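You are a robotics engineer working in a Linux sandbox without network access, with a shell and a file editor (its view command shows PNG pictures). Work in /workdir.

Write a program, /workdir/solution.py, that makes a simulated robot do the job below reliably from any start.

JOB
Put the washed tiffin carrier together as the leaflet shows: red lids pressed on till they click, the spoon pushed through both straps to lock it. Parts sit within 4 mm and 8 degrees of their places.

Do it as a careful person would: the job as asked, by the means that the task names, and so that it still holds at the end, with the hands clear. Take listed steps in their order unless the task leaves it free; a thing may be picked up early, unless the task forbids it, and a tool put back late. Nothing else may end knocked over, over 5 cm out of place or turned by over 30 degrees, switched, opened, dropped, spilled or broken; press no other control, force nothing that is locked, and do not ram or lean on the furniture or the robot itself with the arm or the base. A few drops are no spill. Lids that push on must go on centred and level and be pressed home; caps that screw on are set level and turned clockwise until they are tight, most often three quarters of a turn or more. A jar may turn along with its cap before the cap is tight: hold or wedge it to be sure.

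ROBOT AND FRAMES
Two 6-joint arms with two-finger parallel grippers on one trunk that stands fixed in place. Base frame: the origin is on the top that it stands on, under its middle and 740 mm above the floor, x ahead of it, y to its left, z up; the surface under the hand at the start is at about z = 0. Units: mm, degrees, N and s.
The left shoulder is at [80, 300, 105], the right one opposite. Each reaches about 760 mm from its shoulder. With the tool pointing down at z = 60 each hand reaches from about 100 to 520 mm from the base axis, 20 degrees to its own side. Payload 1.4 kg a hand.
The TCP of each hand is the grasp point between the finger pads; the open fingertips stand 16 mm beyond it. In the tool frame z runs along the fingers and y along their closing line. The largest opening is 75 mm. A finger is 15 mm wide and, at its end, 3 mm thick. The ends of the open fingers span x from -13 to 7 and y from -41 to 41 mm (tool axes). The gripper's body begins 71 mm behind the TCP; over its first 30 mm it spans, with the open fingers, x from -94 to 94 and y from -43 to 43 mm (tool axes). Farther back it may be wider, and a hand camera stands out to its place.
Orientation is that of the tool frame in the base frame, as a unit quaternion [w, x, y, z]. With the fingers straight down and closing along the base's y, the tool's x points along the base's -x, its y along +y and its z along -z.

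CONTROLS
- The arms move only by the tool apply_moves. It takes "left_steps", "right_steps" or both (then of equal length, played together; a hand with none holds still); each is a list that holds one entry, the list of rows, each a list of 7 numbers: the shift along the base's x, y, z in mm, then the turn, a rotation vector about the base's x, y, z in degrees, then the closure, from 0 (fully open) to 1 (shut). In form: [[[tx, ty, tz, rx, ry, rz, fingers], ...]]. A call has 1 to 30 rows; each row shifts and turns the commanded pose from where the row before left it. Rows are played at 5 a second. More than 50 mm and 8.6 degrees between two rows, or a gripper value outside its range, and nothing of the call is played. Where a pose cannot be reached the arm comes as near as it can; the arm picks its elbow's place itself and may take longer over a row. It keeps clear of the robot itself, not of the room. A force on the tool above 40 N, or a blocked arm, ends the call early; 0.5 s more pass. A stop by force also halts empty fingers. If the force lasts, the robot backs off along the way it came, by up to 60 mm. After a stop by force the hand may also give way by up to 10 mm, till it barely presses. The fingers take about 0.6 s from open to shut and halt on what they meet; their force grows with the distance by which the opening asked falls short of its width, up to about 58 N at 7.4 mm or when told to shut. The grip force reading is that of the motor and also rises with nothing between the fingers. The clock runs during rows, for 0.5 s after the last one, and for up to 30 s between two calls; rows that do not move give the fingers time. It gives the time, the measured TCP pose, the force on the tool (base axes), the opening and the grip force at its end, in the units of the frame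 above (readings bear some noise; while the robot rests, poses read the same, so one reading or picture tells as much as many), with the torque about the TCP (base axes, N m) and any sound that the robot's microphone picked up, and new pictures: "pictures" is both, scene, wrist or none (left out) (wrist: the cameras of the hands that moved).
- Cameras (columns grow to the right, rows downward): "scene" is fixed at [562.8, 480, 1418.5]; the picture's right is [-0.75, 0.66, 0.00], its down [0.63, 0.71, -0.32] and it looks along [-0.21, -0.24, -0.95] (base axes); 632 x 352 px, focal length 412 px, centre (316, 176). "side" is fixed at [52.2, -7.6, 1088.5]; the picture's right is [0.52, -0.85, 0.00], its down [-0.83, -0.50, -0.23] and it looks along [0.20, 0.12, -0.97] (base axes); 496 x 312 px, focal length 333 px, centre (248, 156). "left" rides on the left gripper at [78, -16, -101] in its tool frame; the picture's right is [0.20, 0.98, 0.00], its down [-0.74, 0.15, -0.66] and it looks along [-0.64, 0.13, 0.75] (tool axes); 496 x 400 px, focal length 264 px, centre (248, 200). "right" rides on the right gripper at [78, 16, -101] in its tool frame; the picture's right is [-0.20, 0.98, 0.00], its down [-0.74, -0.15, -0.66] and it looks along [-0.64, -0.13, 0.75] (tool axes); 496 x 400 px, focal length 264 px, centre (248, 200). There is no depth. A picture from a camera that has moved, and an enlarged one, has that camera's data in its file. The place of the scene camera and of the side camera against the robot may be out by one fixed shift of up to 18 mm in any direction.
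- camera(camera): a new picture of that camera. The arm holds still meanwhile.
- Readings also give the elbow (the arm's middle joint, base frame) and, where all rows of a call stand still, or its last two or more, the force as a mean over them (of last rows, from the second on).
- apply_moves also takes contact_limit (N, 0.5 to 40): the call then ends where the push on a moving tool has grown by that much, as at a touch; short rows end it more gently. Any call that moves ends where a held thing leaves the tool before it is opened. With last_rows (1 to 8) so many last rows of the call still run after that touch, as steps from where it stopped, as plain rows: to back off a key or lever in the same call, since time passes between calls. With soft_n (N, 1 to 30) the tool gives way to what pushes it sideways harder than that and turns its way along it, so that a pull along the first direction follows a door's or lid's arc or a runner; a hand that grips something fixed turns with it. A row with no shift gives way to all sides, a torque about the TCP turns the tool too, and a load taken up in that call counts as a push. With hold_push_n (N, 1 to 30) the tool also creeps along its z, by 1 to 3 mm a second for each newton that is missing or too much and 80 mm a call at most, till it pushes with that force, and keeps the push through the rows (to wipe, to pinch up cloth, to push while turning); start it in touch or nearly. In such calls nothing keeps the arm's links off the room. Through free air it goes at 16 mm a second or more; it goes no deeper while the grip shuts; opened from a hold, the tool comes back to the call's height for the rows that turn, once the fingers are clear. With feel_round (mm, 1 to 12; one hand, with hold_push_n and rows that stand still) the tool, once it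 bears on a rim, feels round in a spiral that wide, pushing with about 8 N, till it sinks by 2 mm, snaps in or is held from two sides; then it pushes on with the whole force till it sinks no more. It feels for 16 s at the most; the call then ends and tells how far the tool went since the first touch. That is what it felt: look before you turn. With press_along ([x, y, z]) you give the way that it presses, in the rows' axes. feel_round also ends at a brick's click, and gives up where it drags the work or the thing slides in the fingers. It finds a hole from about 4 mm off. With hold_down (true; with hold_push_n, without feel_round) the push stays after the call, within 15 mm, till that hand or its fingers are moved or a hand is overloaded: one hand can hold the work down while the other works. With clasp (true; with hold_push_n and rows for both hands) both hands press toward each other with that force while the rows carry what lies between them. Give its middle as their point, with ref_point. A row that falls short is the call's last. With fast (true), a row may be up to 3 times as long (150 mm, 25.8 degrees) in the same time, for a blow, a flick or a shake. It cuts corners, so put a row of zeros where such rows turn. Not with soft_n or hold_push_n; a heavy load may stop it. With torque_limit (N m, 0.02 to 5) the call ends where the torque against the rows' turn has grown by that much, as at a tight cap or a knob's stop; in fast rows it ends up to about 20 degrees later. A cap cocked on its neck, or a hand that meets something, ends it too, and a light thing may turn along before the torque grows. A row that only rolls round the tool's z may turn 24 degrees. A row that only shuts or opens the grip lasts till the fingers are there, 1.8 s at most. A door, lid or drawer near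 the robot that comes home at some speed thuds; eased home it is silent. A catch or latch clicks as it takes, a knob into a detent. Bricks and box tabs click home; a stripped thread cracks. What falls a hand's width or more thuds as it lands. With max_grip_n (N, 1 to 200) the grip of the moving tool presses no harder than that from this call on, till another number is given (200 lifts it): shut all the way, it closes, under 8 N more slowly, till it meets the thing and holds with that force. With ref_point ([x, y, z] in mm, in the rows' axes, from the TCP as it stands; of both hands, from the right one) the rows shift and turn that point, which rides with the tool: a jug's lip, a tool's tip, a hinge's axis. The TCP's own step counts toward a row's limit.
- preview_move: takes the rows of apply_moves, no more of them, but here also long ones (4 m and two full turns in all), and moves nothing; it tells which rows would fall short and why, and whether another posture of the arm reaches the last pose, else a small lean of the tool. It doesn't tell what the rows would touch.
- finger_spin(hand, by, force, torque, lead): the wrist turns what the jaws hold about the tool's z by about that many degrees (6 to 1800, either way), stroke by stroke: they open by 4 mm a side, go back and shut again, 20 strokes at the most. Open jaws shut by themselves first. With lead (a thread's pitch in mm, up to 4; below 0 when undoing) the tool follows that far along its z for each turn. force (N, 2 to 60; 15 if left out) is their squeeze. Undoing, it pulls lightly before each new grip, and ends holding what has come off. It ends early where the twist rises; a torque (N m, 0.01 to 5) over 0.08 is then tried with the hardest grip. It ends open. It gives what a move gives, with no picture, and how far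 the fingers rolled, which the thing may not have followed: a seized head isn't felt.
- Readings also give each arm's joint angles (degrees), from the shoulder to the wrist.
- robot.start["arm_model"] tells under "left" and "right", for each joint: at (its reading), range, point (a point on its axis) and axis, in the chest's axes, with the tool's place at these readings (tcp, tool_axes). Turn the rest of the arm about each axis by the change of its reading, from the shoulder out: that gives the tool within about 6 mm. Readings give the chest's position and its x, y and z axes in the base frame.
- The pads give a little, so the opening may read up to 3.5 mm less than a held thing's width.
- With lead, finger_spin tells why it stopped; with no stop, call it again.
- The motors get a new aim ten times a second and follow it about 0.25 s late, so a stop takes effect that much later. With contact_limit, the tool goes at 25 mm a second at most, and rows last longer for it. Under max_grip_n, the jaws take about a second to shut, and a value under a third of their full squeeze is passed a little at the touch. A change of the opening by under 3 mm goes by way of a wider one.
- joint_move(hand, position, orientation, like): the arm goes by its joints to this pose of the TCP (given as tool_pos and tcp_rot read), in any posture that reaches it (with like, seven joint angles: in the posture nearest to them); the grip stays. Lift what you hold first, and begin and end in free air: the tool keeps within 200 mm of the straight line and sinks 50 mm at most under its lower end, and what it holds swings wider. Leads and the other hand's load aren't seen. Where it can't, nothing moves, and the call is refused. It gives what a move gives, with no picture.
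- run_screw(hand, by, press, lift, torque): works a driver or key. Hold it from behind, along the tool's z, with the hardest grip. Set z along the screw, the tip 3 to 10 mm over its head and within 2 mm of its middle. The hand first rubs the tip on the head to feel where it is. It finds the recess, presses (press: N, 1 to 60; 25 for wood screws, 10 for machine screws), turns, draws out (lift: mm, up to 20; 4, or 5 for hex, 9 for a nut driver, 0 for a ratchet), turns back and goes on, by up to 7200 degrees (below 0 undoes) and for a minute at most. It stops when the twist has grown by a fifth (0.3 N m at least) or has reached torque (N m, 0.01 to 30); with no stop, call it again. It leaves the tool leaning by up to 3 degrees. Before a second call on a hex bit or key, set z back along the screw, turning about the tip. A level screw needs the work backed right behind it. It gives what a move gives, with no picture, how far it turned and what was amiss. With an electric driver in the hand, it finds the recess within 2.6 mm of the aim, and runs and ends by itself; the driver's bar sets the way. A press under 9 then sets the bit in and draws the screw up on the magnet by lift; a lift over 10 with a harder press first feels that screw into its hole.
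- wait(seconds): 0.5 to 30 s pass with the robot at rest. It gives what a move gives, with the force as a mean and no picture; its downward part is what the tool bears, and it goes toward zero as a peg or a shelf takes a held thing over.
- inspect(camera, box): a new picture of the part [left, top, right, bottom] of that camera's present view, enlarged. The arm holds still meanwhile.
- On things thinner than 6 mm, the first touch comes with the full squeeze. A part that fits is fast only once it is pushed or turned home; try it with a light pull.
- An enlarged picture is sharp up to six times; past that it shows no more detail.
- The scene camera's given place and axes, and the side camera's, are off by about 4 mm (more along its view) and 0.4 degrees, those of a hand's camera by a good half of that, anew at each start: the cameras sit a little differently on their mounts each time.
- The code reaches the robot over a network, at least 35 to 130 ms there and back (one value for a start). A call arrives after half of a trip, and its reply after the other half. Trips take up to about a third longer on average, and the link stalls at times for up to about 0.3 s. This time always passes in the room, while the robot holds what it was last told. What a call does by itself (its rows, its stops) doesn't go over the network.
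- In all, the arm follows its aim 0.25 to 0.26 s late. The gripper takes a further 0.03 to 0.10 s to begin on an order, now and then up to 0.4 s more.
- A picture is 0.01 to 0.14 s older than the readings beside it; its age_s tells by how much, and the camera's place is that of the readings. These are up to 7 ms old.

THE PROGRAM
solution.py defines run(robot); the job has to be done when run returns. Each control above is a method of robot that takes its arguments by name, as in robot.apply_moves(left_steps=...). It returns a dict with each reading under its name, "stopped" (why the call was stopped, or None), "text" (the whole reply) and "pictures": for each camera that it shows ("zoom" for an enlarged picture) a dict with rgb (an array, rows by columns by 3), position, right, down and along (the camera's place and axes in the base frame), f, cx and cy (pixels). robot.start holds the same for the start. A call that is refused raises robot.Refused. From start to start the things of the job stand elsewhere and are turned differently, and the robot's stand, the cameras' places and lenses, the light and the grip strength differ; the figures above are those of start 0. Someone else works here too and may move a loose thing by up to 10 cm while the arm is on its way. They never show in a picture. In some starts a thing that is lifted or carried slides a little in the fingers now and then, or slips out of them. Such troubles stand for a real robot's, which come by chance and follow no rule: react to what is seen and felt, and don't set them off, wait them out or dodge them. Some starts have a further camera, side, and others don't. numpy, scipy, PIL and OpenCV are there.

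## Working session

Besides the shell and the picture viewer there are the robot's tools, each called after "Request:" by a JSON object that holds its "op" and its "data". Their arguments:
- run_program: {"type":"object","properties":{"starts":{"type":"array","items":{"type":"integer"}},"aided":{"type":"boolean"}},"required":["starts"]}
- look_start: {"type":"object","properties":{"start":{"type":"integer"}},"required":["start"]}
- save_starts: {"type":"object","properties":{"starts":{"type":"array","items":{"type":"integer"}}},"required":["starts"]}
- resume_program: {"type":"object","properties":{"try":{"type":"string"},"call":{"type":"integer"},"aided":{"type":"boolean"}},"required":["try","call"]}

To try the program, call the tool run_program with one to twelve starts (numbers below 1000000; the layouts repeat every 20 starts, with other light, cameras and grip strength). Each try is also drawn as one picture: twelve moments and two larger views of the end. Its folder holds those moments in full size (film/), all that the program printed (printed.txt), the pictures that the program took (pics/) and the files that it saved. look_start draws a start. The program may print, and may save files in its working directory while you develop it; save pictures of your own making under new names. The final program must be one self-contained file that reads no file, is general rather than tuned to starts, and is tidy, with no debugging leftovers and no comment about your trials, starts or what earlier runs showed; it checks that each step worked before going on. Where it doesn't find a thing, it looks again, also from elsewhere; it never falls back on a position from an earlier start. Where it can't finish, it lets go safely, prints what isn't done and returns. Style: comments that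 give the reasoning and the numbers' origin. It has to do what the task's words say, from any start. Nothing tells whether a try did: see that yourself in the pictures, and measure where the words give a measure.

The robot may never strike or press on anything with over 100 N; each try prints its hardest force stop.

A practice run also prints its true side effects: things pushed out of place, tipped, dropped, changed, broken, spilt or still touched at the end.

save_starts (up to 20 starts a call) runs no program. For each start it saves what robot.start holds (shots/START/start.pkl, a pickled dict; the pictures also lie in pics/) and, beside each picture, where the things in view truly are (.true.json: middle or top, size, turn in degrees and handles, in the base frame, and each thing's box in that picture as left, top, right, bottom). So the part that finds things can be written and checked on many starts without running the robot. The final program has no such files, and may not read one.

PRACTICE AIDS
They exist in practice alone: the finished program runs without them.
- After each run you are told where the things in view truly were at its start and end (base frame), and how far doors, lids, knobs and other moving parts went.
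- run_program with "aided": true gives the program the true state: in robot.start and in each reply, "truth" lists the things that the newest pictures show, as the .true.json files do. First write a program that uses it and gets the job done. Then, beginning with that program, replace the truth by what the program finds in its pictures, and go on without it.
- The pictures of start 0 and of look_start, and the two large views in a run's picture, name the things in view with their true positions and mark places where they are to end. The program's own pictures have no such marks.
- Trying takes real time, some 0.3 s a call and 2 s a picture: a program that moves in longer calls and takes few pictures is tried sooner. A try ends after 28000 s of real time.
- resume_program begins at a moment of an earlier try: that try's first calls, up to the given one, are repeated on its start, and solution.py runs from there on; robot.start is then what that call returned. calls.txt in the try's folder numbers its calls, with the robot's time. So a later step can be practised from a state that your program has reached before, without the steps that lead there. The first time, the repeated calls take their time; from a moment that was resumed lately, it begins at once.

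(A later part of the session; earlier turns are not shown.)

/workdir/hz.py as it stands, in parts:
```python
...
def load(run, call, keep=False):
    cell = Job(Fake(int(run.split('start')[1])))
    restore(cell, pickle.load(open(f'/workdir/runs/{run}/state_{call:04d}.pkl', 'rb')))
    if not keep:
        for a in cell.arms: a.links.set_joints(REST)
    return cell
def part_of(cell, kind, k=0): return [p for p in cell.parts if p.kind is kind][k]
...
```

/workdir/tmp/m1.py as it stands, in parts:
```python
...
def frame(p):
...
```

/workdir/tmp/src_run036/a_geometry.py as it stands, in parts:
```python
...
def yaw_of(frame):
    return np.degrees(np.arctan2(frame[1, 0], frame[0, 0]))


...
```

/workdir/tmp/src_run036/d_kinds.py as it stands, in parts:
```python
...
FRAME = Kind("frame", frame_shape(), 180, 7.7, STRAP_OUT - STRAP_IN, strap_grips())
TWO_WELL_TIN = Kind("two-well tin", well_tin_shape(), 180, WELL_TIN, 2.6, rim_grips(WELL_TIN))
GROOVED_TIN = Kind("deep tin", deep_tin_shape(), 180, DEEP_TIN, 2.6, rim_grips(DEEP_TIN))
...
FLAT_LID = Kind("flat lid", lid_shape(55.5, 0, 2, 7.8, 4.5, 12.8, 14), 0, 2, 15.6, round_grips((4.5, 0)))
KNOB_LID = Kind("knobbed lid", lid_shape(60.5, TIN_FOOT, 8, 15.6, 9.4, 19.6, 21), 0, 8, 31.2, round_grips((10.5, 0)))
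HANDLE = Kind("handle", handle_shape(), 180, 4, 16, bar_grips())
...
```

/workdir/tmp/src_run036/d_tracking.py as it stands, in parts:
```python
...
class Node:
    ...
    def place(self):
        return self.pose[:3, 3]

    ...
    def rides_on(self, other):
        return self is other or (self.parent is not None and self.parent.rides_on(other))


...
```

```bash
cd /workdir && cat > tmp/drift.py <<'E'
from hz import *
import sys
for run in sys.argv[1:]:
    fs = sorted(glob.glob(f'/workdir/runs/{run}/state_*.pkl')); calls = [int(f[-8:-4]) for f in fs]
    cell = load(run, calls[-1]); frame = part_of(cell, FRAME)
    out = []
    for p in sorted(cell.parts, key=lambda p: p.place[2]):
        if p.rides_on(frame) and p.kind in (TWO_WELL_TIN, GROOVED_TIN, FLAT_LID, KNOB_LID, HANDLE):
            out.append(f"{p.kind.name[:4]} {(p.place - frame.place)[:2].round(1)}")
    print(run, round(yaw_of(frame.pose)), *out)
E
PYTHONPATH=. python3 tmp/drift.py $(for s in 103 105 106 107 90 91 92 94 97 99; do echo 036_start$s; done); grep -n "def frame_shape" -A32 src/b_shapes1.py; sed -n 1,40p src/b_shapes1.py
```

```text
19:def frame_shape():
20-    shape = Shape(Tube(59.9, 0, 7.5), Tube(58.6, 3.8, 7.5, floor=True))
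21-    shape.circle(60.3, 7.7, "ring").circle(58.3, 7.7, "ring").circle(60.3, 0, "ring")
22-    for end in BOTH:
23-        xs = (end * STRAP_IN, end * STRAP_OUT)
24-        for x in xs:
25-            shape.line((x, -10, 4), (x, -10, 176), (x, -5, STRAP_TOP), (x, 5, STRAP_TOP), (x, 10, 176), (x, 10, 4),
26-                       label="strap")
27-            shape.line(*[(x, y, z) for y, z in ((-6, WINDOW_LOW), (6, WINDOW_LOW), (6, WINDOW_HIGH),
28-                                                (-6, WINDOW_HIGH), (-6, WINDOW_LOW))], label="window", spacing=1.5)
29-        for side in BOTH:
30-            shape.line((end * 60, side * 10, 4), (end * STRAP_OUT, side * 10, 4), label="foot", spacing=1.5)
31-        shape.box(xs, (-10, 10), (0, WINDOW_LOW)).box(xs, (-10, -6), (166, 174)).box(xs, (6, 10), (166, 174))
32-        tip = np.vstack([corners(xs, (-10, 10), (WINDOW_HIGH, 176)), corners(xs, (-5, 5), [STRAP_TOP])])
33-        shape.solid(Hull(tip, -0.15))
34-    return shape
35-
36-
37-def tin_shape(height):
38-    """A tin with a pair of prongs on either side, which ride down the straps."""
39-    shape = Shape(Tube(TIN_RADIUS - 0.4, TIN_FOOT + 0.2, height - 0.15, floor=False),
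40-                  Tube(TIN_INSIDE + 0.3, TIN_FLOOR - 0.5, height - 0.15, floor=True))
41-    shape.circle(TIN_RADIUS, height, "rim").circle(TIN_INSIDE, height, "rim")
42-    shape.circle(55.2, 2.5, "floor", spacing=6).circle(TIN_RADIUS, TIN_FOOT, "wall", spacing=6)
43-    shape.flank((0, 0, TIN_FOOT + 1), (0, 0, height - 1), TIN_RADIUS, "wall")
44-    for end, side in itertools.product(BOTH, BOTH):
45-        shape.block((end * 58.7, end * 73), (side * 12.3, side * 14.7), (height - 14, height - 6), "prong", 2)
46-    return shape
47-
48-
49-def well_tin_shape():
50-    shape = tin_shape(WELL_TIN)
51-    for side in BOTH:

# ======================================================================================
# The parts, the room and the hand. All measures are in mm and were taken from close-up
# pictures. A part's origin is the middle of its foot, and its x runs along the strap line.
# ======================================================================================

BOTH = (-1, 1)
STRAP_IN, STRAP_OUT, STRAP_TOP = 65.3, 68.0, 184.0
WINDOW_LOW, WINDOW_HIGH = 167.0, 173.0
TIN_RADIUS, TIN_INSIDE = 60.0, 57.4
TIN_FOOT, TIN_FLOOR = 5.0, 4.0  # the narrow foot that nests in the tier below; the floor's level
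WELL_TIN, DEEP_TIN = 48.0, 57.0  # heights
WELL = 29.5  # the two wells lie this far to either side of the strap line
POT_HEIGHT, POT_LID_HEIGHT, POT_LID_SKIRT = 30.0, 10.5, 7.0
DIVIDER_HEIGHT, GROOVE_TOP = 28.0, 30.0
TRAY_FLOOR, TRAY_RIM, SPOON_REST = 4.0, 10.0, 10.5


def frame_shape():
    shape = Shape(Tube(59.9, 0, 7.5), Tube(58.6, 3.8, 7.5, floor=True))
    shape.circle(60.3, 7.7, "ring").circle(58.3, 7.7, "ring").circle(60.3, 0, "ring")
    for end in BOTH:
        xs = (end * STRAP_IN, end * STRAP_OUT)
        for x in xs:
            shape.line((x, -10, 4), (x, -10, 176), (x, -5, STRAP_TOP), (x, 5, STRAP_TOP), (x, 10, 176), (x, 10, 4),
                       label="strap")
            shape.line(*[(x, y, z) for y, z in ((-6, WINDOW_LOW), (6, WINDOW_LOW), (6, WINDOW_HIGH),
                                                (-6, WINDOW_HIGH), (-6, WINDOW_LOW))], label="window", spacing=1.5)
        for side in BOTH:
            shape.line((end * 60, side * 10, 4), (end * STRAP_OUT, side * 10, 4), label="foot", spacing=1.5)
        shape.box(xs, (-10, 10), (0, WINDOW_LOW)).box(xs, (-10, -6), (166, 174)).box(xs, (6, 10), (166, 174))
        tip = np.vstack([corners(xs, (-10, 10), (WINDOW_HIGH, 176)), corners(xs, (-5, 5), [STRAP_TOP])])
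        shape.solid(Hull(tip, -0.15))
    return shape


def tin_shape(height):
    """A tin with a pair of prongs on either side, which ride down the straps."""
    shape = Shape(Tube(TIN_RADIUS - 0.4, TIN_FOOT + 0.2, height - 0.15, floor=False),
                  Tube(TIN_INSIDE + 0.3, TIN_FLOOR - 0.5, height - 0.15, floor=True))Traceback (most recent call last):
  File "/workdir/tmp/drift.py", line 1, in <module>
    from hz import *
  File "/workdir/hz.py", line 4, in <module>
    exec(''.join(open(f).read() for f in sorted(glob.glob('/workdir/src/[a-z]_*.py'))), globals())
    ~~~~^^^^^^^^^^^^^^^^^^^^^^^^^^^^^^^^^^^^^^^^^^^^^^^^^^^^^^^^^^^^^^^^^^^^^^^^^^^^^^^^^^^^^^^^^^
  File "<string>", line 6, in <module>
ModuleNotFoundError: No module named 'cv2'
```

```bash
cd /workdir && cat lg.sh; W=150 ./lg.sh 036_start107 100 172 | tail -50
```

```text
#!/bin/bash
# lg.sh run [from call] [to call] : compact log
d=$(ls -d /workdir/runs/$1* | head -1)
awk -v a=${2:-0} -v b=${3:-99999} '{n=substr($1,2)+0; if ($1 ~ /^\[/ && n>=a && n<=b) print}' $d/log.txt | sed -E -e 's/  */ /g' -e 's/\[ /[/g' -e 's/ \]/]/g' -e 's/^\[([0-9]*) [0-9]*s\]/\1/' -e 's/(\.[0-9]{2})[0-9]{3,}/\1/g' | cut -c1-${W:-170}
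122 see 122 two-well tin: OK 0.92/1/217 [0.1 0. -0.2 0.1 -0. -0.] sd [0.3 0.3 0.2]
123 glide r z=181.8 miss [0.9 0.8 1.2] 0.3 F [3. 3. 2.] 
124 glide r z=181.8 miss [0.6 0.7 1.1] 0.3 F [1. -0. -3.] 
125 glide r z=181.8 miss [0.5 0.5 1.] 0.2 F [0. -0. -2.] 
126 glide r z=181.8 miss [0.4 0.7 0.9] 0.2 F [-1. -2. -5.] 
127 glide r z=181.8 miss [0.3 0.4 0.8] 0.2 F [-1. -1. -4.] 
128 glide r z=180.0 miss [0.8 0.1 -0.4] 0.2 F [2. 3. 2.] 
129 glide r z=178.1 miss [0.2 -0.7 -1.8] 0.2 F [-2. -3. -2.] 
130 glide r z=176.2 miss [-0.7 -1.3 0.1] 0.2 F [2. 4. 2.] 
131 glide r z=174.3 miss [-0.9 -1. -1.2] 0.3 F [-0. -2. -3.] 
132 glide r z=163.7 miss [-0.1 -0.5 -0.3] 0.3 F [3. 4. 2.] 
133 glide r z=153.0 miss [-0. 0.2 -0.5] 0.2 F [3. 4. 3.] 
135 see 135 two-well tin: OK 0.94/1/214 [-0. -0.1 -0.1 0.1 0. 0.] sd [0.3 0.2 0.2]
135 see 135 frame: OK 0.87/3/136 [1.6 0.2 0.6 0.1 -0.3 0.1] sd [1.2 1.2 0.8]
136 glide r z=153.0 miss [-0.4 -1.1 -0.4] 0.4 F [3. 4. 2.] 
137 glide r z=153.0 miss [-0.4 -0.5 -0.3] 0.4 F [3. 3. 3.] 
138 glide r z=151.1 miss [-0.2 0.2 -0.8] 0.4 F [0. -1. -1.] 
139 glide r z=149.3 miss [0.3 -0.8 -0.3] 0.4 F [2. 2. 3.] 
140 glide r z=147.4 miss [-0.4 -0.6 0.] 0.3 F [1. 2. 2.] 
141 glide r z=145.5 miss [-0.9 -0.4 0.8] 0.2 F [2. 4. 2.] 
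142 glide r z=128.9 miss [0.8 -0.5 0.5] 0.2 F [2. 4. 2.] 
143 glide r z=112.3 miss [-0.1 -0.1 0.1] 0.2 F [2. 4. 1.] 
144 glide r z=95.8 miss [0.5 -0.1 1.3] 0.1 F [3. 3. 2.] 
145 glide r z=79.2 miss [0.2 -0.3 -0.4] 0.3 F [1. 2. 1.] 
146 glide r z=62.6 miss [-0.7 -0.4 -1.4] 0.5 F [-1. 0. 1.] 
147 glide r z=46.0 miss [0.1 -1. -0.5] 0.2 F [0. 1. 1.] 
148 glide r z=29.4 miss [-1. -0.4 -0.1] 0.2 F [-0. -0. 1.] 
149 glide r z=12.9 miss [0.8 0.7 -0.4] 0.1 F [-0. -0. 2.] 
151 see 151 two-well tin: OK 0.88/0/213 [0.1 0. -0. 0. -0. -0.] sd [0.3 0.2 0.2]
151 see 151 frame: OK 0.83/3/148 [-0.7 0.9 0.8 -0. 0.1 0.2] sd [1.1 1. 0.8]
152 glide r z=12.9 miss [-2. -1.1 -0.] 0.5 F [-1. 1. -2.] 
153 glide r z=12.9 miss [-0.4 -0.6 -0.5] 0.2 F [-1. -2. -4.] 
154 glide r z=10.7 miss [-0.2 0.5 -1.6] 0.4 F [-1. 0. 2.] 
155 glide r z=8.5 miss [0.4 0.5 -0.1] 0.3 F [-0. 1. 2.] 
156 glide r z=6.4 miss [-0.2 0.5 1.] 0.5 F [-2. -3. -2.] 
157 glide r z=4.2 miss [0.9 -0.5 -0.3] 0.6 F [2. 2. 1.] 
158 glide r z=2.0 miss [-0.8 -0.1 -0.2] 0.4 F [-0. 2. 4.] 
159 glide r z=-0.1 miss [-1.2 -1.5 -2.2] 0.6 F [-0. 0. 9.] 
161 see 161 two-well tin: OK 0.90/18/210 0.91/0/210 [0. -0.2 0.7 -0.1 0.2 0.1] sd [0.3 0.2 0.2]
161 see 161 frame: OK 0.83/5/133 [0.8 -1.2 0.5 -0.3 -0.3 0.2] sd [0.8 0.8 0.7]
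161 enter 6 0 False [-1.71 1.81 0.36 0.15] [1.73 0.53 -1.71 0.26 -0.26 -0.15]
164 glide r z=79.4 miss [-3.6 -3.3 -2.] 1.2 F [-0. 1. -2.] 
165 glide r z=109.4 miss [-0.3 -1.8 -1.9] 0.9 F [-2. -3. -2.] 
167 see 167 two-well tin: OK 0.87/3/329 [0.9 1.4 -0.5 -0.1 -0.1 0.1] sd [1.2 1.1 0.8]
167 after True [-0.1 0.85 0.12 0.04]
167 PUT pot cpu 26 MB 255
167 fetch pot right lack 0.0 seat [2.87 3.3] [129.66 -42.01 0.02] tilt 38.00 [-4.48 -3.26 32.92]
167 PICK right pot
171 see 171 pot: OK 0.96/0/174 [0.3 -0.3 0.5 -0. -0.1 0.] sd [1.3 1.3 1.]
172 glide r z=93.0 miss [-1.8 -1. -0.3] 0.7 F [0. -1. -1.] 
```

```bash
cd /workdir && export OMP_NUM_THREADS=1 PYTHONPATH=/workdir:$PYTHONPATH; python3 tmp/drift.py $(for s in 103 105 106 107 90 91 92 94 97 99; do echo 036_start$s; done); for s in 103 105 106 107 90 91 92 94 97 99; do echo "== $s"; ./lg.sh 036_start$s | awk '/PUT/{k=$3" "$4} /PLACE/{h=$3} /enter (6|3) /{print k, h, $0}' | grep -i "tin\|knob\|flat" | cut -c1-130; done
```

```text
036_start103 28 two- [ 0.9 -0.3] deep [ 3.2 -0.6] flat [3.9 0.6] two- [ 3.4 -0.1] knob [4.4 0.5] hand [1.7 0.2]
036_start105 -89 two- [ 0.4 -1. ] deep [ 0.5 -2.1] flat [ 2.2 -0.7] two- [ 1.3 -1.9] knob [ 0.5 -1.4] hand [0.7 0.4]
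036_start106 90 two- [ 0.9 -0.4] deep [ 1.  -0.2] flat [ 2. -0.] two- [ 1.6 -0.2] knob [ 2.1 -0.2] hand [ 0.8 -0.1]
036_start107 91 two- [ 1.4 -0. ] deep [ 1.5 -0.1] flat [2.  0.6] two- [ 0.9 -0.2] knob [ 2.2 -0.3] hand [ 0.3 -0.2]
036_start90 90 two- [ 0.5 -1. ] deep [ 0.4 -1.4] flat [ 2.2 -1.3] two- [ 1.2 -1.8] knob [ 2.2 -1.1] hand [0.3 0.8]
036_start91 89 two- [ 0.6 -1.3] deep [ 0.7 -2.3] flat [ 2.  -1.7] two- [ 1.7 -1.7] knob [ 0.6 -1.6] hand [0.8 0.2]
036_start92 90 two- [ 0.9 -0.4] deep [ 1.8 -0.8] flat [ 2.8 -0.6] two- [ 2.2 -0.1] knob [1.5 0.2] hand [ 0.6 -0. ]
036_start94 87 two- [ 0.2 -1.2] deep [ 0.9 -2.4] flat [ 2.7 -3.3] two- [ 1.5 -2.8] knob [ 2.1 -2.9] hand [0.7 0.3]
036_start97 90 two- [1.5 0.1] deep [1.2 0.4] flat [2.8 0.5] two- [1.  0.6] knob [1.  0.5] hand [0.1 0.2]
036_start99 90 two- [1.1 0.4] deep [-1.3  1.4] flat [0.5 2.8] two- [-0.5  1.2] knob [-0.7  1.7] hand [-0.  -0.7]
== 103
two-well tin left 173 enter 6 0 True [-2.59 0.5 0.45 0.11] [0.49 0.1 -2.59 -0.05 -0.45 -0.11]
deep tin left 432 enter 6 0 True [-1.16 1.75 0.47 0.1] [1.73 -0.26 -1.16 -0.22 -0.41 -0.1]
flat lid right 974 enter 3 0 True [0.74 1.26 0.58 0.] [0.92 -0.86 0.74 0.39 0.42 -0.32]
two-well tin left 1041 enter 6 0 True [-1.46 2.76 0.43 0.1] [-2.76 0.13 -1.46 -0.36 -0.23 -0.1]
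knobbed lid left 1347 enter 6 0 True [-0.42 2.25 0.21 0.] [0.91 2.06 -0.42 -0.21 -0.02 -0.2]
== 105
two-well tin left 166 enter 6 0 True [-1.6 2.13 0.46 0.91] [-1.68 -1.32 -1.6 -0.4 -0.21 0.91]
deep tin left 453 enter 6 0 True [0.42 2.81 1.04 0.3] [-2.06 -1.92 0.42 -1.01 0.24 -0.29]
flat lid right 745 enter 3 0 True [0.52 1.39 1.47 0.] [-0.36 1.34 0.52 1.43 -0.35 0.07]
two-well tin left 813 enter 6 0 True [0.45 1.16 0.84 0.04] [-1.13 -0.27 0.45 0.84 -0. 0.04]
knobbed lid left 1101 enter 6 0 False [-1.69 1.76 0.63 0.] [0.09 -1.76 -1.69 0.63 -0.11 -0.35]
== 106
two-well tin left 107 enter 6 0 True [-0.99 1.59 0.26 0.14] [-1.04 -1.2 -0.99 -0.12 0.23 -0.14]
deep tin left 358 enter 6 0 True [0.1 0.99 0.8 0.56] [0.79 -0.59 0.1 -0.39 -0.7 0.56]
flat lid left 668 enter 3 0 True [0.66 1.15 0.31 0.] [1.14 -0.18 0.66 -0.29 0.11 1.01]
two-well tin left 735 enter 6 0 True [-0.29 0.2 0.39 0.17] [-0.04 -0.19 -0.29 -0.07 0.38 0.17]
knobbed lid left 1069 enter 6 0 True [-0.12 0.41 0.33 0.] [-0.26 0.32 -0.12 -0.31 -0.12 0.19]
== 107
two-well tin right 161 enter 6 0 False [-1.71 1.81 0.36 0.15] [1.73 0.53 -1.71 0.26 -0.26 -0.15]
deep tin left 423 enter 6 0 True [0.12 2.07 0.57 0.36] [-1.33 -1.58 0.12 -0.3 0.48 -0.35]
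flat lid right 609 enter 3 0 True [0.22 1.42 0.47 0.] [1.41 -0.18 0.22 0.09 -0.46 -0.04]
two-well tin left 673 enter 6 0 False [-0.26 0.82 0.3 0.08] [-0.18 -0.8 -0.26 0.23 0.2 -0.09]
knobbed lid left 982 enter 6 0 False [-0.73 1.34 0.48 0.] [0.89 1.01 -0.73 0.47 0.09 0.16]
== 90
two-well tin left 115 enter 6 0 False [-1.39 2.41 0.67 0.66] [-1.54 -1.86 -1.39 -0.67 0.06 -0.66]
deep tin left 364 enter 6 0 True [1.09 0.68 0.3 0.09] [-0.68 -0.08 1.09 0.3 -0.05 0.09]
flat lid left 814 enter 3 0 True [0.29 1.32 0.34 0.] [0.98 0.89 0.29 -0.28 -0.2 0.24]
two-well tin left 875 enter 6 0 False [-0.58 1.42 0.74 0.13] [0.03 -1.42 -0.58 -0.67 0.32 -0.12]
knobbed lid left 1214 enter 6 0 True [-1.03 1.31 0.57 0.] [0.97 0.87 -1.03 0.57 -0.04 -0.02]
== 91
two-well tin left 126 enter 6 0 False [-1.36 1.75 0.32 0.27] [-1.52 -0.87 -1.36 -0.22 0.24 -0.27]
deep tin left 364 enter 6 0 True [-0.58 1.75 0.62 0.34] [-1.18 -1.29 -0.58 -0.03 0.62 0.34]
flat lid left 692 enter 3 0 True [0.39 1.45 0.4 0.] [1.44 0.13 0.39 0.3 -0.26 0.25]
two-well tin left 752 enter 6 0 True [0.04 0.85 0.09 0.13] [-0.76 -0.39 0.04 -0.09 0.01 0.13]
knobbed lid left 1132 enter 6 0 True [-1.76 1.67 0.42 0.] [-0.62 -1.55 -1.76 0.39 -0.16 -0.07]
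== 92
two-well tin left 149 enter 6 0 False [-2.17 2.36 0.3 0.53] [-1.89 -1.41 -2.17 -0.16 0.26 0.53]
deep tin left 436 enter 6 0 True [0.31 3.11 1.17 0.4] [-2.45 -1.92 0.31 -0.42 1.09 0.41]
flat lid left 699 enter 3 0 True [0.23 1.49 0.35 0.] [1.48 -0.21 0.23 0.1 -0.34 -0.04]
two-well tin left 766 enter 6 0 True [-0.71 0.92 0.28 0.06] [-0.35 -0.85 -0.71 0.16 -0.23 0.06]
knobbed lid left 1117 enter 6 0 True [-1.82 0.87 0.27 0.] [-0.48 -0.73 -1.82 -0.11 -0.25 -0.03]
== 94
two-well tin left 140 enter 6 0 True [-2.72 0.49 0.25 0.52] [-0.47 -0.16 -2.72 0.09 0.23 0.52]
deep tin left 431 enter 6 0 True [-0.73 1.95 0.58 0.11] [-1.48 -1.28 -0.73 -0.53 0.24 -0.11]
flat lid left 741 enter 3 0 True [0.33 1.96 0.27 0.] [1.86 -0.62 0.33 0.23 -0.14 -0.35]
two-well tin left 803 enter 6 0 True [0.87 1.17 0.92 0.6] [-1.03 0.55 0.87 0.84 0.37 -0.6]
knobbed lid left 1172 enter 6 0 True [-0.99 0.62 0.56 0.] [-0.42 -0.45 -0.99 0.56 0.04 -0.24]
== 97
two-well tin right 117 enter 6 0 True [-1.31 0.91 0.89 0.29] [0.9 0.15 -1.31 -0.34 -0.82 -0.29]
deep tin left 388 enter 6 0 True [0.01 2.27 0.88 0.15] [-1.66 -1.55 0.01 -0.11 0.87 -0.15]
flat lid right 700 enter 3 0 True [0.39 1.64 0.3 0.] [0.22 1.62 0.39 0.06 0.3 0.23]
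two-well tin left 766 enter 6 0 False [-0.44 1.01 0.29 0.6] [-0.37 -0.93 -0.44 0.08 0.27 0.6]
knobbed lid left 1043 enter 6 0 False [-1.04 0.44 0.32 0.] [0.42 0.11 -1.04 -0.22 -0.23 -0.34]
== 99
two-well tin right 118 enter 6 0 False [-1.69 2.55 0.58 0.08] [2.13 -1.4 -1.69 -0.3 -0.49 -0.08]
deep tin left 393 enter 6 0 True [1.19 0.7 0.41 0.26] [-0.11 0.69 1.19 0.1 -0.4 -0.26]
flat lid right 606 enter 3 0 True [0.3 1.93 0.64 0.] [1.55 1.16 0.3 -0.57 -0.29 -0.2]
two-well tin left 673 enter 6 0 False [0.16 0.32 0.47 0.43] [-0.3 0.11 0.16 0.46 0.09 0.43]
knobbed lid left 967 enter 6 0 False [-0.68 1.6 0.53 0.] [-0.88 -1.34 -0.68 0.37 -0.38 0.33]
```

```bash
cd /workdir && W=140 ./lg.sh 036_start103 | grep -v "glide\| see " | awk '$1<130 || ($1>600 && $1<980) || $1>1400' | cut -c1-140
```

```text
16 found yellow tray [384. 393. -0.] -180 0.95
16 found cream tray [385. -144. -0.] 0 1.0
16 found knobbed lid [466. 475. 4.] 0 0.99
16 found two-well tin [305. 475. 4.] 130 0.82
16 found flat lid [483. -39. 4.] 0 0.82
16 found deep tin [465. 316. 4.] 130 0.75
16 found frame [244. 137. -0.] 3 0.62
16 found red lid [79. 84. -0.] 0 1.0
16 found red lid [491. 111. -0.] 0 0.99
16 found red lid [335. 10. 4.] 0 0.99
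16 found red lid [370. -232. 4.] 0 0.98
16 found handle [352. -377. -0.] 169 0.85
16 found long divider [511. -194. 4.] 90 0.85
16 found short divider [461. -194. 4.] 90 0.83
16 found spoon [251. -105. 14.] -90 0.92
16 found pot [602. -287. 0.] 0 0.89
16 found pot [73. -102. 0.] 0 0.87
16 found pot [595. -161. 0.] 0 0.86
16 found pot [510. -294. 4.] 0 0.83
31 found two-well tin [305. 316. 4.] 130 0.73
57 watch 23 0.46
57 watch 38 0.29
57 watch 38 1.39
57 rehearse [229.86 152.08 0.04] 3 [0. -0.3 -3.24 0.39 0. -1.64 0. -4. -3.8 -2.74 4.46 0.]
57 watch 22 0.21
57 watch 16 0.37
57 watch 2 1.13
57 rehearse [210. 140. 0.] 90 [0. 2.8 -2.3 0.26 0. -1.64 0. -4. -3.8 -3.24 -2. 0.]
57 watch 11 0.21
57 watch 27 0.46
57 watch 31 1.25
57 rehearse [230. 140. 0.] 30 [0. 1.84 -2.4 0.26 0. -1.64 0. -4. -3.8 -2.92 0.28 0.]
57 watch 22 0.03
57 rehearse [210. 140. 0.] 120 [0. -3.2 -3.38 0.26 8. -1.64 -4. -3.8 -3.38 -0.6]
57 watch 24 0.36
57 watch 24 0.41
57 watch 2 1.30
57 rehearse [230. 140. 0.] 60 [0. 3.18 1.46 0.26 0. -1.64 0. -4. -3.8 -3.24 -1.46 0.]
57 watch 21 0.35
57 watch 2 0.05
57 rehearse [210. 140. 0.] 150 [0. -3.2 -3.38 0.26 0. -1.64 8. -4. -3.8 -3.38 8.86]
57 watch 21 0.36
57 watch 22 0.41
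57 watch 0 -9.0
57 rehearse [210. 140. 0.] 60 [0. 2.8 3.22 0.26 0. -1.64 0. -4. -3.8 -3.24 -1.46 8.]
57 watch 20 0.44
57 watch 2 -0.16
57 rehearse [230. 140. 0.] 0 [0. -2.79 -3.38 0.26 0. -1.64 8. -4. -3.8 -2.74 7.34]
57 watch 17 0.44
57 watch 2 -0.16
57 rehearse [210. 140. 0.] 0 [0. -0.44 -3.2 0.26 0. -1.64 8. -4. -3.8 -1.54 1.72]
57 watch 14 0.44
57 watch 25 0.46
57 watch 27 1.25
57 rehearse [210. 140. 0.] 30 [0. 2.8 -2.4 0.5 0. -1.64 0. -3.78 -3.8 -2.92 0.28 0.]
57 watch 29 0.44
57 watch 3 0.09
57 rehearse [230. 160. 0.] 150 [0. -3.2 -3.38 0.26 0. -1.23 8. -4. -3.8 -3.38 9.33]
57 watch 24 0.21
57 watch 18 0.37
57 watch 2 1.13
57 rehearse [230. 140. 0.] 90 [0. 2.8 -3.38 0.26 0. -1.64 0. -4. -3.8 -3.24 -2. 0.]
57 watch 1 0.08
57 rehearse [210. 160. 0.] 60 [0. 3.6 3.6 1.76 8. -1.64 -3.78 -3.8 -3.24 -1.46]
57 watch 25 0.44
57 watch 40 0.25
57 watch 33 1.34
57 rehearse [230. 160. 0.] 0 [0. 3.6 -3.38 0.26 0. -1.64 0. -4. -3.8 -2.74 7.34 0.]
57 watch 23 0.41
57 watch 2 0.05
57 rehearse [230. 140. 0.] 150 [0. -3.2 -3.38 0.26 0. -1.64 8. -4. -3.8 -3.38 9.74]
57 watch 25 0.38
57 watch 12 0.08
57 rehearse [230. 140. 0.] 120 [0. -3.2 -3.38 0.26 0. -1.64 8. -4. -3.8 -3.38 1.68]
57 watch 30 0.21
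57 watch 24 0.37
57 watch 0 -9.0
57 rehearse [210. 160. 0.] 90 [0. 3.6 -2.3 0.26 0. -1.64 0. -4. -3.8 -3.24 -2. 8.]
57 watch 30 0.38
57 watch 13 0.08
57 rehearse [230. 160. 0.] 120 [0. -3.2 -3.38 0.26 0. -1.64 8. -4. -3.8 -3.38 1.]
57 watch 14 0.21
57 watch 33 0.46
57 watch 31 1.25
57 rehearse [230. 160. 0.] 30 [0. 1.52 -2.4 0.26 0. -1.64 0. -4. -3.8 -2.92 0.28 0.]
57 move frame left 1.51 [230. 160. 0.] 29.99 17
57 PICK left frame
77 width 2.9
77 PLACE left frame
79 way 0 0 12.0
102 after True [0.08 0.51 0.17 0.39]
102 PUT two-well tin cpu 47 MB 256
102 fetch two-well tin left lack 0.0 seat [10.15 11.13] [291.14 488.82 3.94] tilt 35.99 [19.04 55.78 48.06]
102 PICK left two-well tin
120 width 2.9
120 PLACE left two-well tin
122 way 0 0 9.08
127 way 0 0 8.68
605 enter 26.0 1 True [24.65 0.15 0.89 0.17] [-0.13 -0.07 24.13 0.61 -0.64 0.17]
622 enter 26.0 2 True [24.57 0.23 0.76 0.2] [-0.23 0.01 24.18 0.58 -0.5 -0.19]
632 enter 26.0 3 True [27.08 0.36 0.97 0.13] [0.36 -0.07 26.37 0.38 -0.89 0.13]
643 enter 26.0 4 True [25.75 1.84 1.27 0.07] [0.27 -1.82 24.89 0.67 -1.08 -0.07]
654 enter 26.0 5 True [27. 1.49 1.05 0.3] [0.43 1.42 26.35 0.66 -0.82 0.31]
669 enter 26.0 6 True [27.6 0.37 1.18 0.51] [-0.05 0.36 26.86 0.74 -0.92 0.52]
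688 enter 26.0 7 True [24.96 1.52 0.71 0.1] [1.06 -1.08 24.42 0.24 -0.67 -0.1]
696 enter 26.0 8 True [27.57 1.52 0.79 0.07] [-0.13 1.52 27.16 0.59 -0.52 0.08]
711 enter 26.0 9 True [27.87 2.4 1.11 0.22] [1.38 -1.96 27.05 0.44 -1.02 -0.22]
726 enter 26.0 10 True [27.83 1.97 0.89 0.23] [0.96 -1.72 27.16 0.31 -0.83 -0.23]
742 enter 26.0 11 True [28.39 0.48 1.68 0.04] [-0.24 0.42 27.17 0.71 -1.52 -0.03]
754 enter 26.0 12 True [31.01 4.14 0.4 0.2] [2.57 -3.24 30.7 0.07 -0.39 0.2]
771 enter 26.0 13 True [25.42 0.85 0.92 0.04] [0.68 0.51 24.86 0.6 -0.7 -0.04]
785 enter 26.0 14 True [28.3 2.52 1.27 0.16] [-0.02 -2.52 27.38 0.55 -1.14 -0.16]
802 enter 26.0 15 True [25.51 0.95 1.01 0.02] [0.74 -0.59 24.82 0.51 -0.87 0.03]
806 TROUBLE the short divider doesn't go into its place
807 PLACE right short divider
809 way 1 -10 5.32
812 way 1 -10 5.21
813 watch 3 0.03
836 enter 26.0 0 True [25.44 1.35 1.01 0.26] [1.08 -0.8 24.63 -0.02 -1.01 -0.26]
848 enter 26.0 1 True [32.28 3.62 0.95 0.31] [2.13 -2.92 31.52 -0.05 -0.94 0.31]
861 enter 26.0 2 True [25.46 2.07 1.59 0.26] [1.57 -1.35 24.24 0.47 -1.52 -0.26]
880 enter 26.0 3 False [19.4 0.62 1. 0.07] [0.32 0.53 18.98 0.84 -0.53 -0.07]
898 enter 14.0 0 True [13.54 1.59 1.33 0.01] [1.06 -1.18 12.53 0.44 -1.25 -0.01]
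914 enter 14.0 1 False [5.69 0.72 1.07 0.27] [0.18 0.69 5.2 0.88 -0.6 -0.26]
923 after True [-0.01 0.11 0.08 0.23]
923 PUT flat lid cpu 145 MB 256
923 fetch flat lid right lack 0.0 seat [3.51 4.63] [469.68 -24.98 4.] tilt 38.00 [-4.48 -3.26 21.42]
923 PICK right flat lid
940 width 13.7
940 PLACE right flat lid
942 way 2 0 5.22
945 way 2 0 5.20
974 enter 3 0 True [0.74 1.26 0.58 0.] [0.92 -0.86 0.74 0.39 0.42 -0.32]
1406 enter 3 0 True [0.41 1.39 0.51 0.13] [-1.16 -0.76 0.41 -0.41 0.31 -0.13]
1412 after True [-0.1 0.39 0.07 0.24]
1412 PUT spoon cpu 192 MB 256
1412 fetch spoon left lack 2.20 seat [7.72 -inf] [236.47 -91.46 14.45] tilt 17.99 [79.72 0. 11.58]
1412 move spoon right 0.0 [256.54 -16.24 11.] -179.90 2
1412 PICK right spoon
1429 width 7.9
1429 PLACE right spoon
1431 way 0 0 -2.54
1451 after True [-0.21 3.64 0.2 0.96]
1451 fetch spoon left lack 0.0 seat [7.69 -inf] [253.82 -17.24 10.79] tilt 17.99 [79.72 0. 11.58]
1451 PICK left spoon
1469 width 25.2
1469 PLACE left spoon
1471 way 1 -7 8.74
1477 way 1 -7 7.94
1478 watch 37 1.08
1498 enter 156.2 0 True [159.07 1.4 6.31 0.27] [159.07 -1.39 0.11 -6.2 -1.15 -0.34]
1513 enter 156.2 1 True [158.53 0.8 6.4 0.04] [158.53 -0.4 0.69 -6.23 -1.45 -0.12]
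1523 slid [1.06 -0.38 -2.9 0.47 2.09 0.02]
1525 TROUBLE the spoon has slid too far in the hand
1528 PLACE left spoon
1531 way 1 -7 -1.44
1536 way 1 -7 -1.01
1537 watch 38 1.10
1556 enter 156.2 0 True [159.45 2.33 6.63 0.37] [159.45 -1.86 1.4 -6.28 -2.13 -0.49]
1574 enter 156.2 1 False [147.62 1.84 5.96 0.05] [147.62 0.97 1.56 -5.96 0.15 -0.05]
1610 TROUBLE the spoon sticks on its way in
1614 PLACE left spoon
1617 way 0 0 0.20
1637 after True [-0.07 5.43 0.06 0.62]
1637 fetch spoon left lack 10.79 seat [6.32 -inf] [400.18 13.84 10.93] tilt 15.0 [2.67 0. 11.77]
1637 move spoon left 0.0 [379.8 22.16 11.] 50.12 5
1637 PICK left spoon
1657 width 7.9
1657 PLACE left spoon
1659 way 0 0 1.91
1680 after True [-0.02 1.4 0.02 0.72]
1680 fetch spoon left lack 0.0 seat [6.3 -inf] [380.75 21.32 10.98] tilt 17.99 [79.72 0. 11.58]
1680 PICK left spoon
1697 width 24.8
1697 PLACE left spoon
1699 way 1 -7 5.85
1704 way 1 -7 5.86
1705 watch 36 1.10
1721 TROUBLE the left hand doesn't get to where it is sent
1725 PLACE left spoon
1728 way 1 -7 6.68
1733 way 1 -7 6.70
1734 watch 35 1.09
1762 enter 156.2 0 False [147.83 18.47 6.76 7.08] [147.83 -18.32 2.33 -6.75 0.48 -7.07]
1769 TROUBLE the spoon sticks on its way in
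1773 PLACE left spoon
1776 way 0 0 2.45
1795 after True [0.09 1.68 0.11 0.45]
1795 fetch spoon left lack 2.18 seat [6.43 -inf] [400.23 19.48 11.09] tilt 17.99 [79.72 0. 11.58]
1795 move spoon left 0.0 [378.92 23.47 11.] 50.13 4
1795 PICK left spoon
1813 width 7.9
1813 PLACE left spoon
1815 way 0 0 3.23
1835 after True [-0.02 2.73 0.12 0.58]
1835 fetch spoon left lack 0.17 seat [6.42 -inf] [378.19 21. 10.98] tilt 17.99 [79.72 0. 11.58]
1835 PICK left spoon
1850 width 24.8
1850 PLACE left spoon
1852 way 1 -7 8.61
1857 way 1 -7 8.62
1858 watch 36 1.27
1878 enter 156.2 0 True [160.21 3.61 6.23 0.5] [160.21 -2.74 2.35 -6.13 -1.13 -0.56]
1894 enter 156.2 1 True [156.77 3.16 6.4 0.33] [156.77 -1.63 2.71 -6.31 -1.1 0.27]
1908 enter 156.2 2 True [160.36 2.1 6.65 0.56] [160.36 1.36 1.6 -6.58 -0.96 0.51]
1923 enter 156.2 3 True [158.38 3.27 5.95 0.34] [158.38 -0.8 3.17 -5.89 -0.8 -0.38]
1940 enter 156.2 4 True [159.51 5.52 6.16 2.94] [159.51 5.02 2.3 -6.11 -0.79 2.9]
1955 enter 156.2 5 True [158.29 2.59 6.65 0.62] [158.29 -0.35 2.56 -6.57 -0.99 -0.68]
1970 enter 156.2 6 True [158.52 6.14 6.19 2.93] [158.52 6.08 0.82 -6.16 -0.55 2.91]
1984 enter 156.2 7 True [159.88 1.69 6.4 1.03] [159.88 -0.65 1.56 -6.29 -1.18 0.96]
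2002 enter 156.2 8 False [145.65 1.22 5.77 1.73] [145.65 -0.73 0.98 -5.77 0.05 -1.73]
2046 enter 22.90 0 True [20.76 2.13 1.15 0.14] [20.76 1.83 1.08 -0.85 -0.78 0.14]
2062 enter 22.90 1 True [24.16 0.9 1.67 0.24] [24.16 -0.24 0.86 -0.67 -1.52 -0.25]
2066 slid [-1.8 0.88 2.3 1.91 0.25 -0.5]
2075 enter 22.90 2 True [18.38 1.96 1. 0.45] [18.38 1.14 1.59 -0.66 -0.75 0.45]
2093 enter 22.90 3 False [12.64 2.01 0.75 0.92] [12.64 1.2 1.62 -0.73 -0.14 0.91]
2105 after True [1.17 2.36 0.18 0.27]
```

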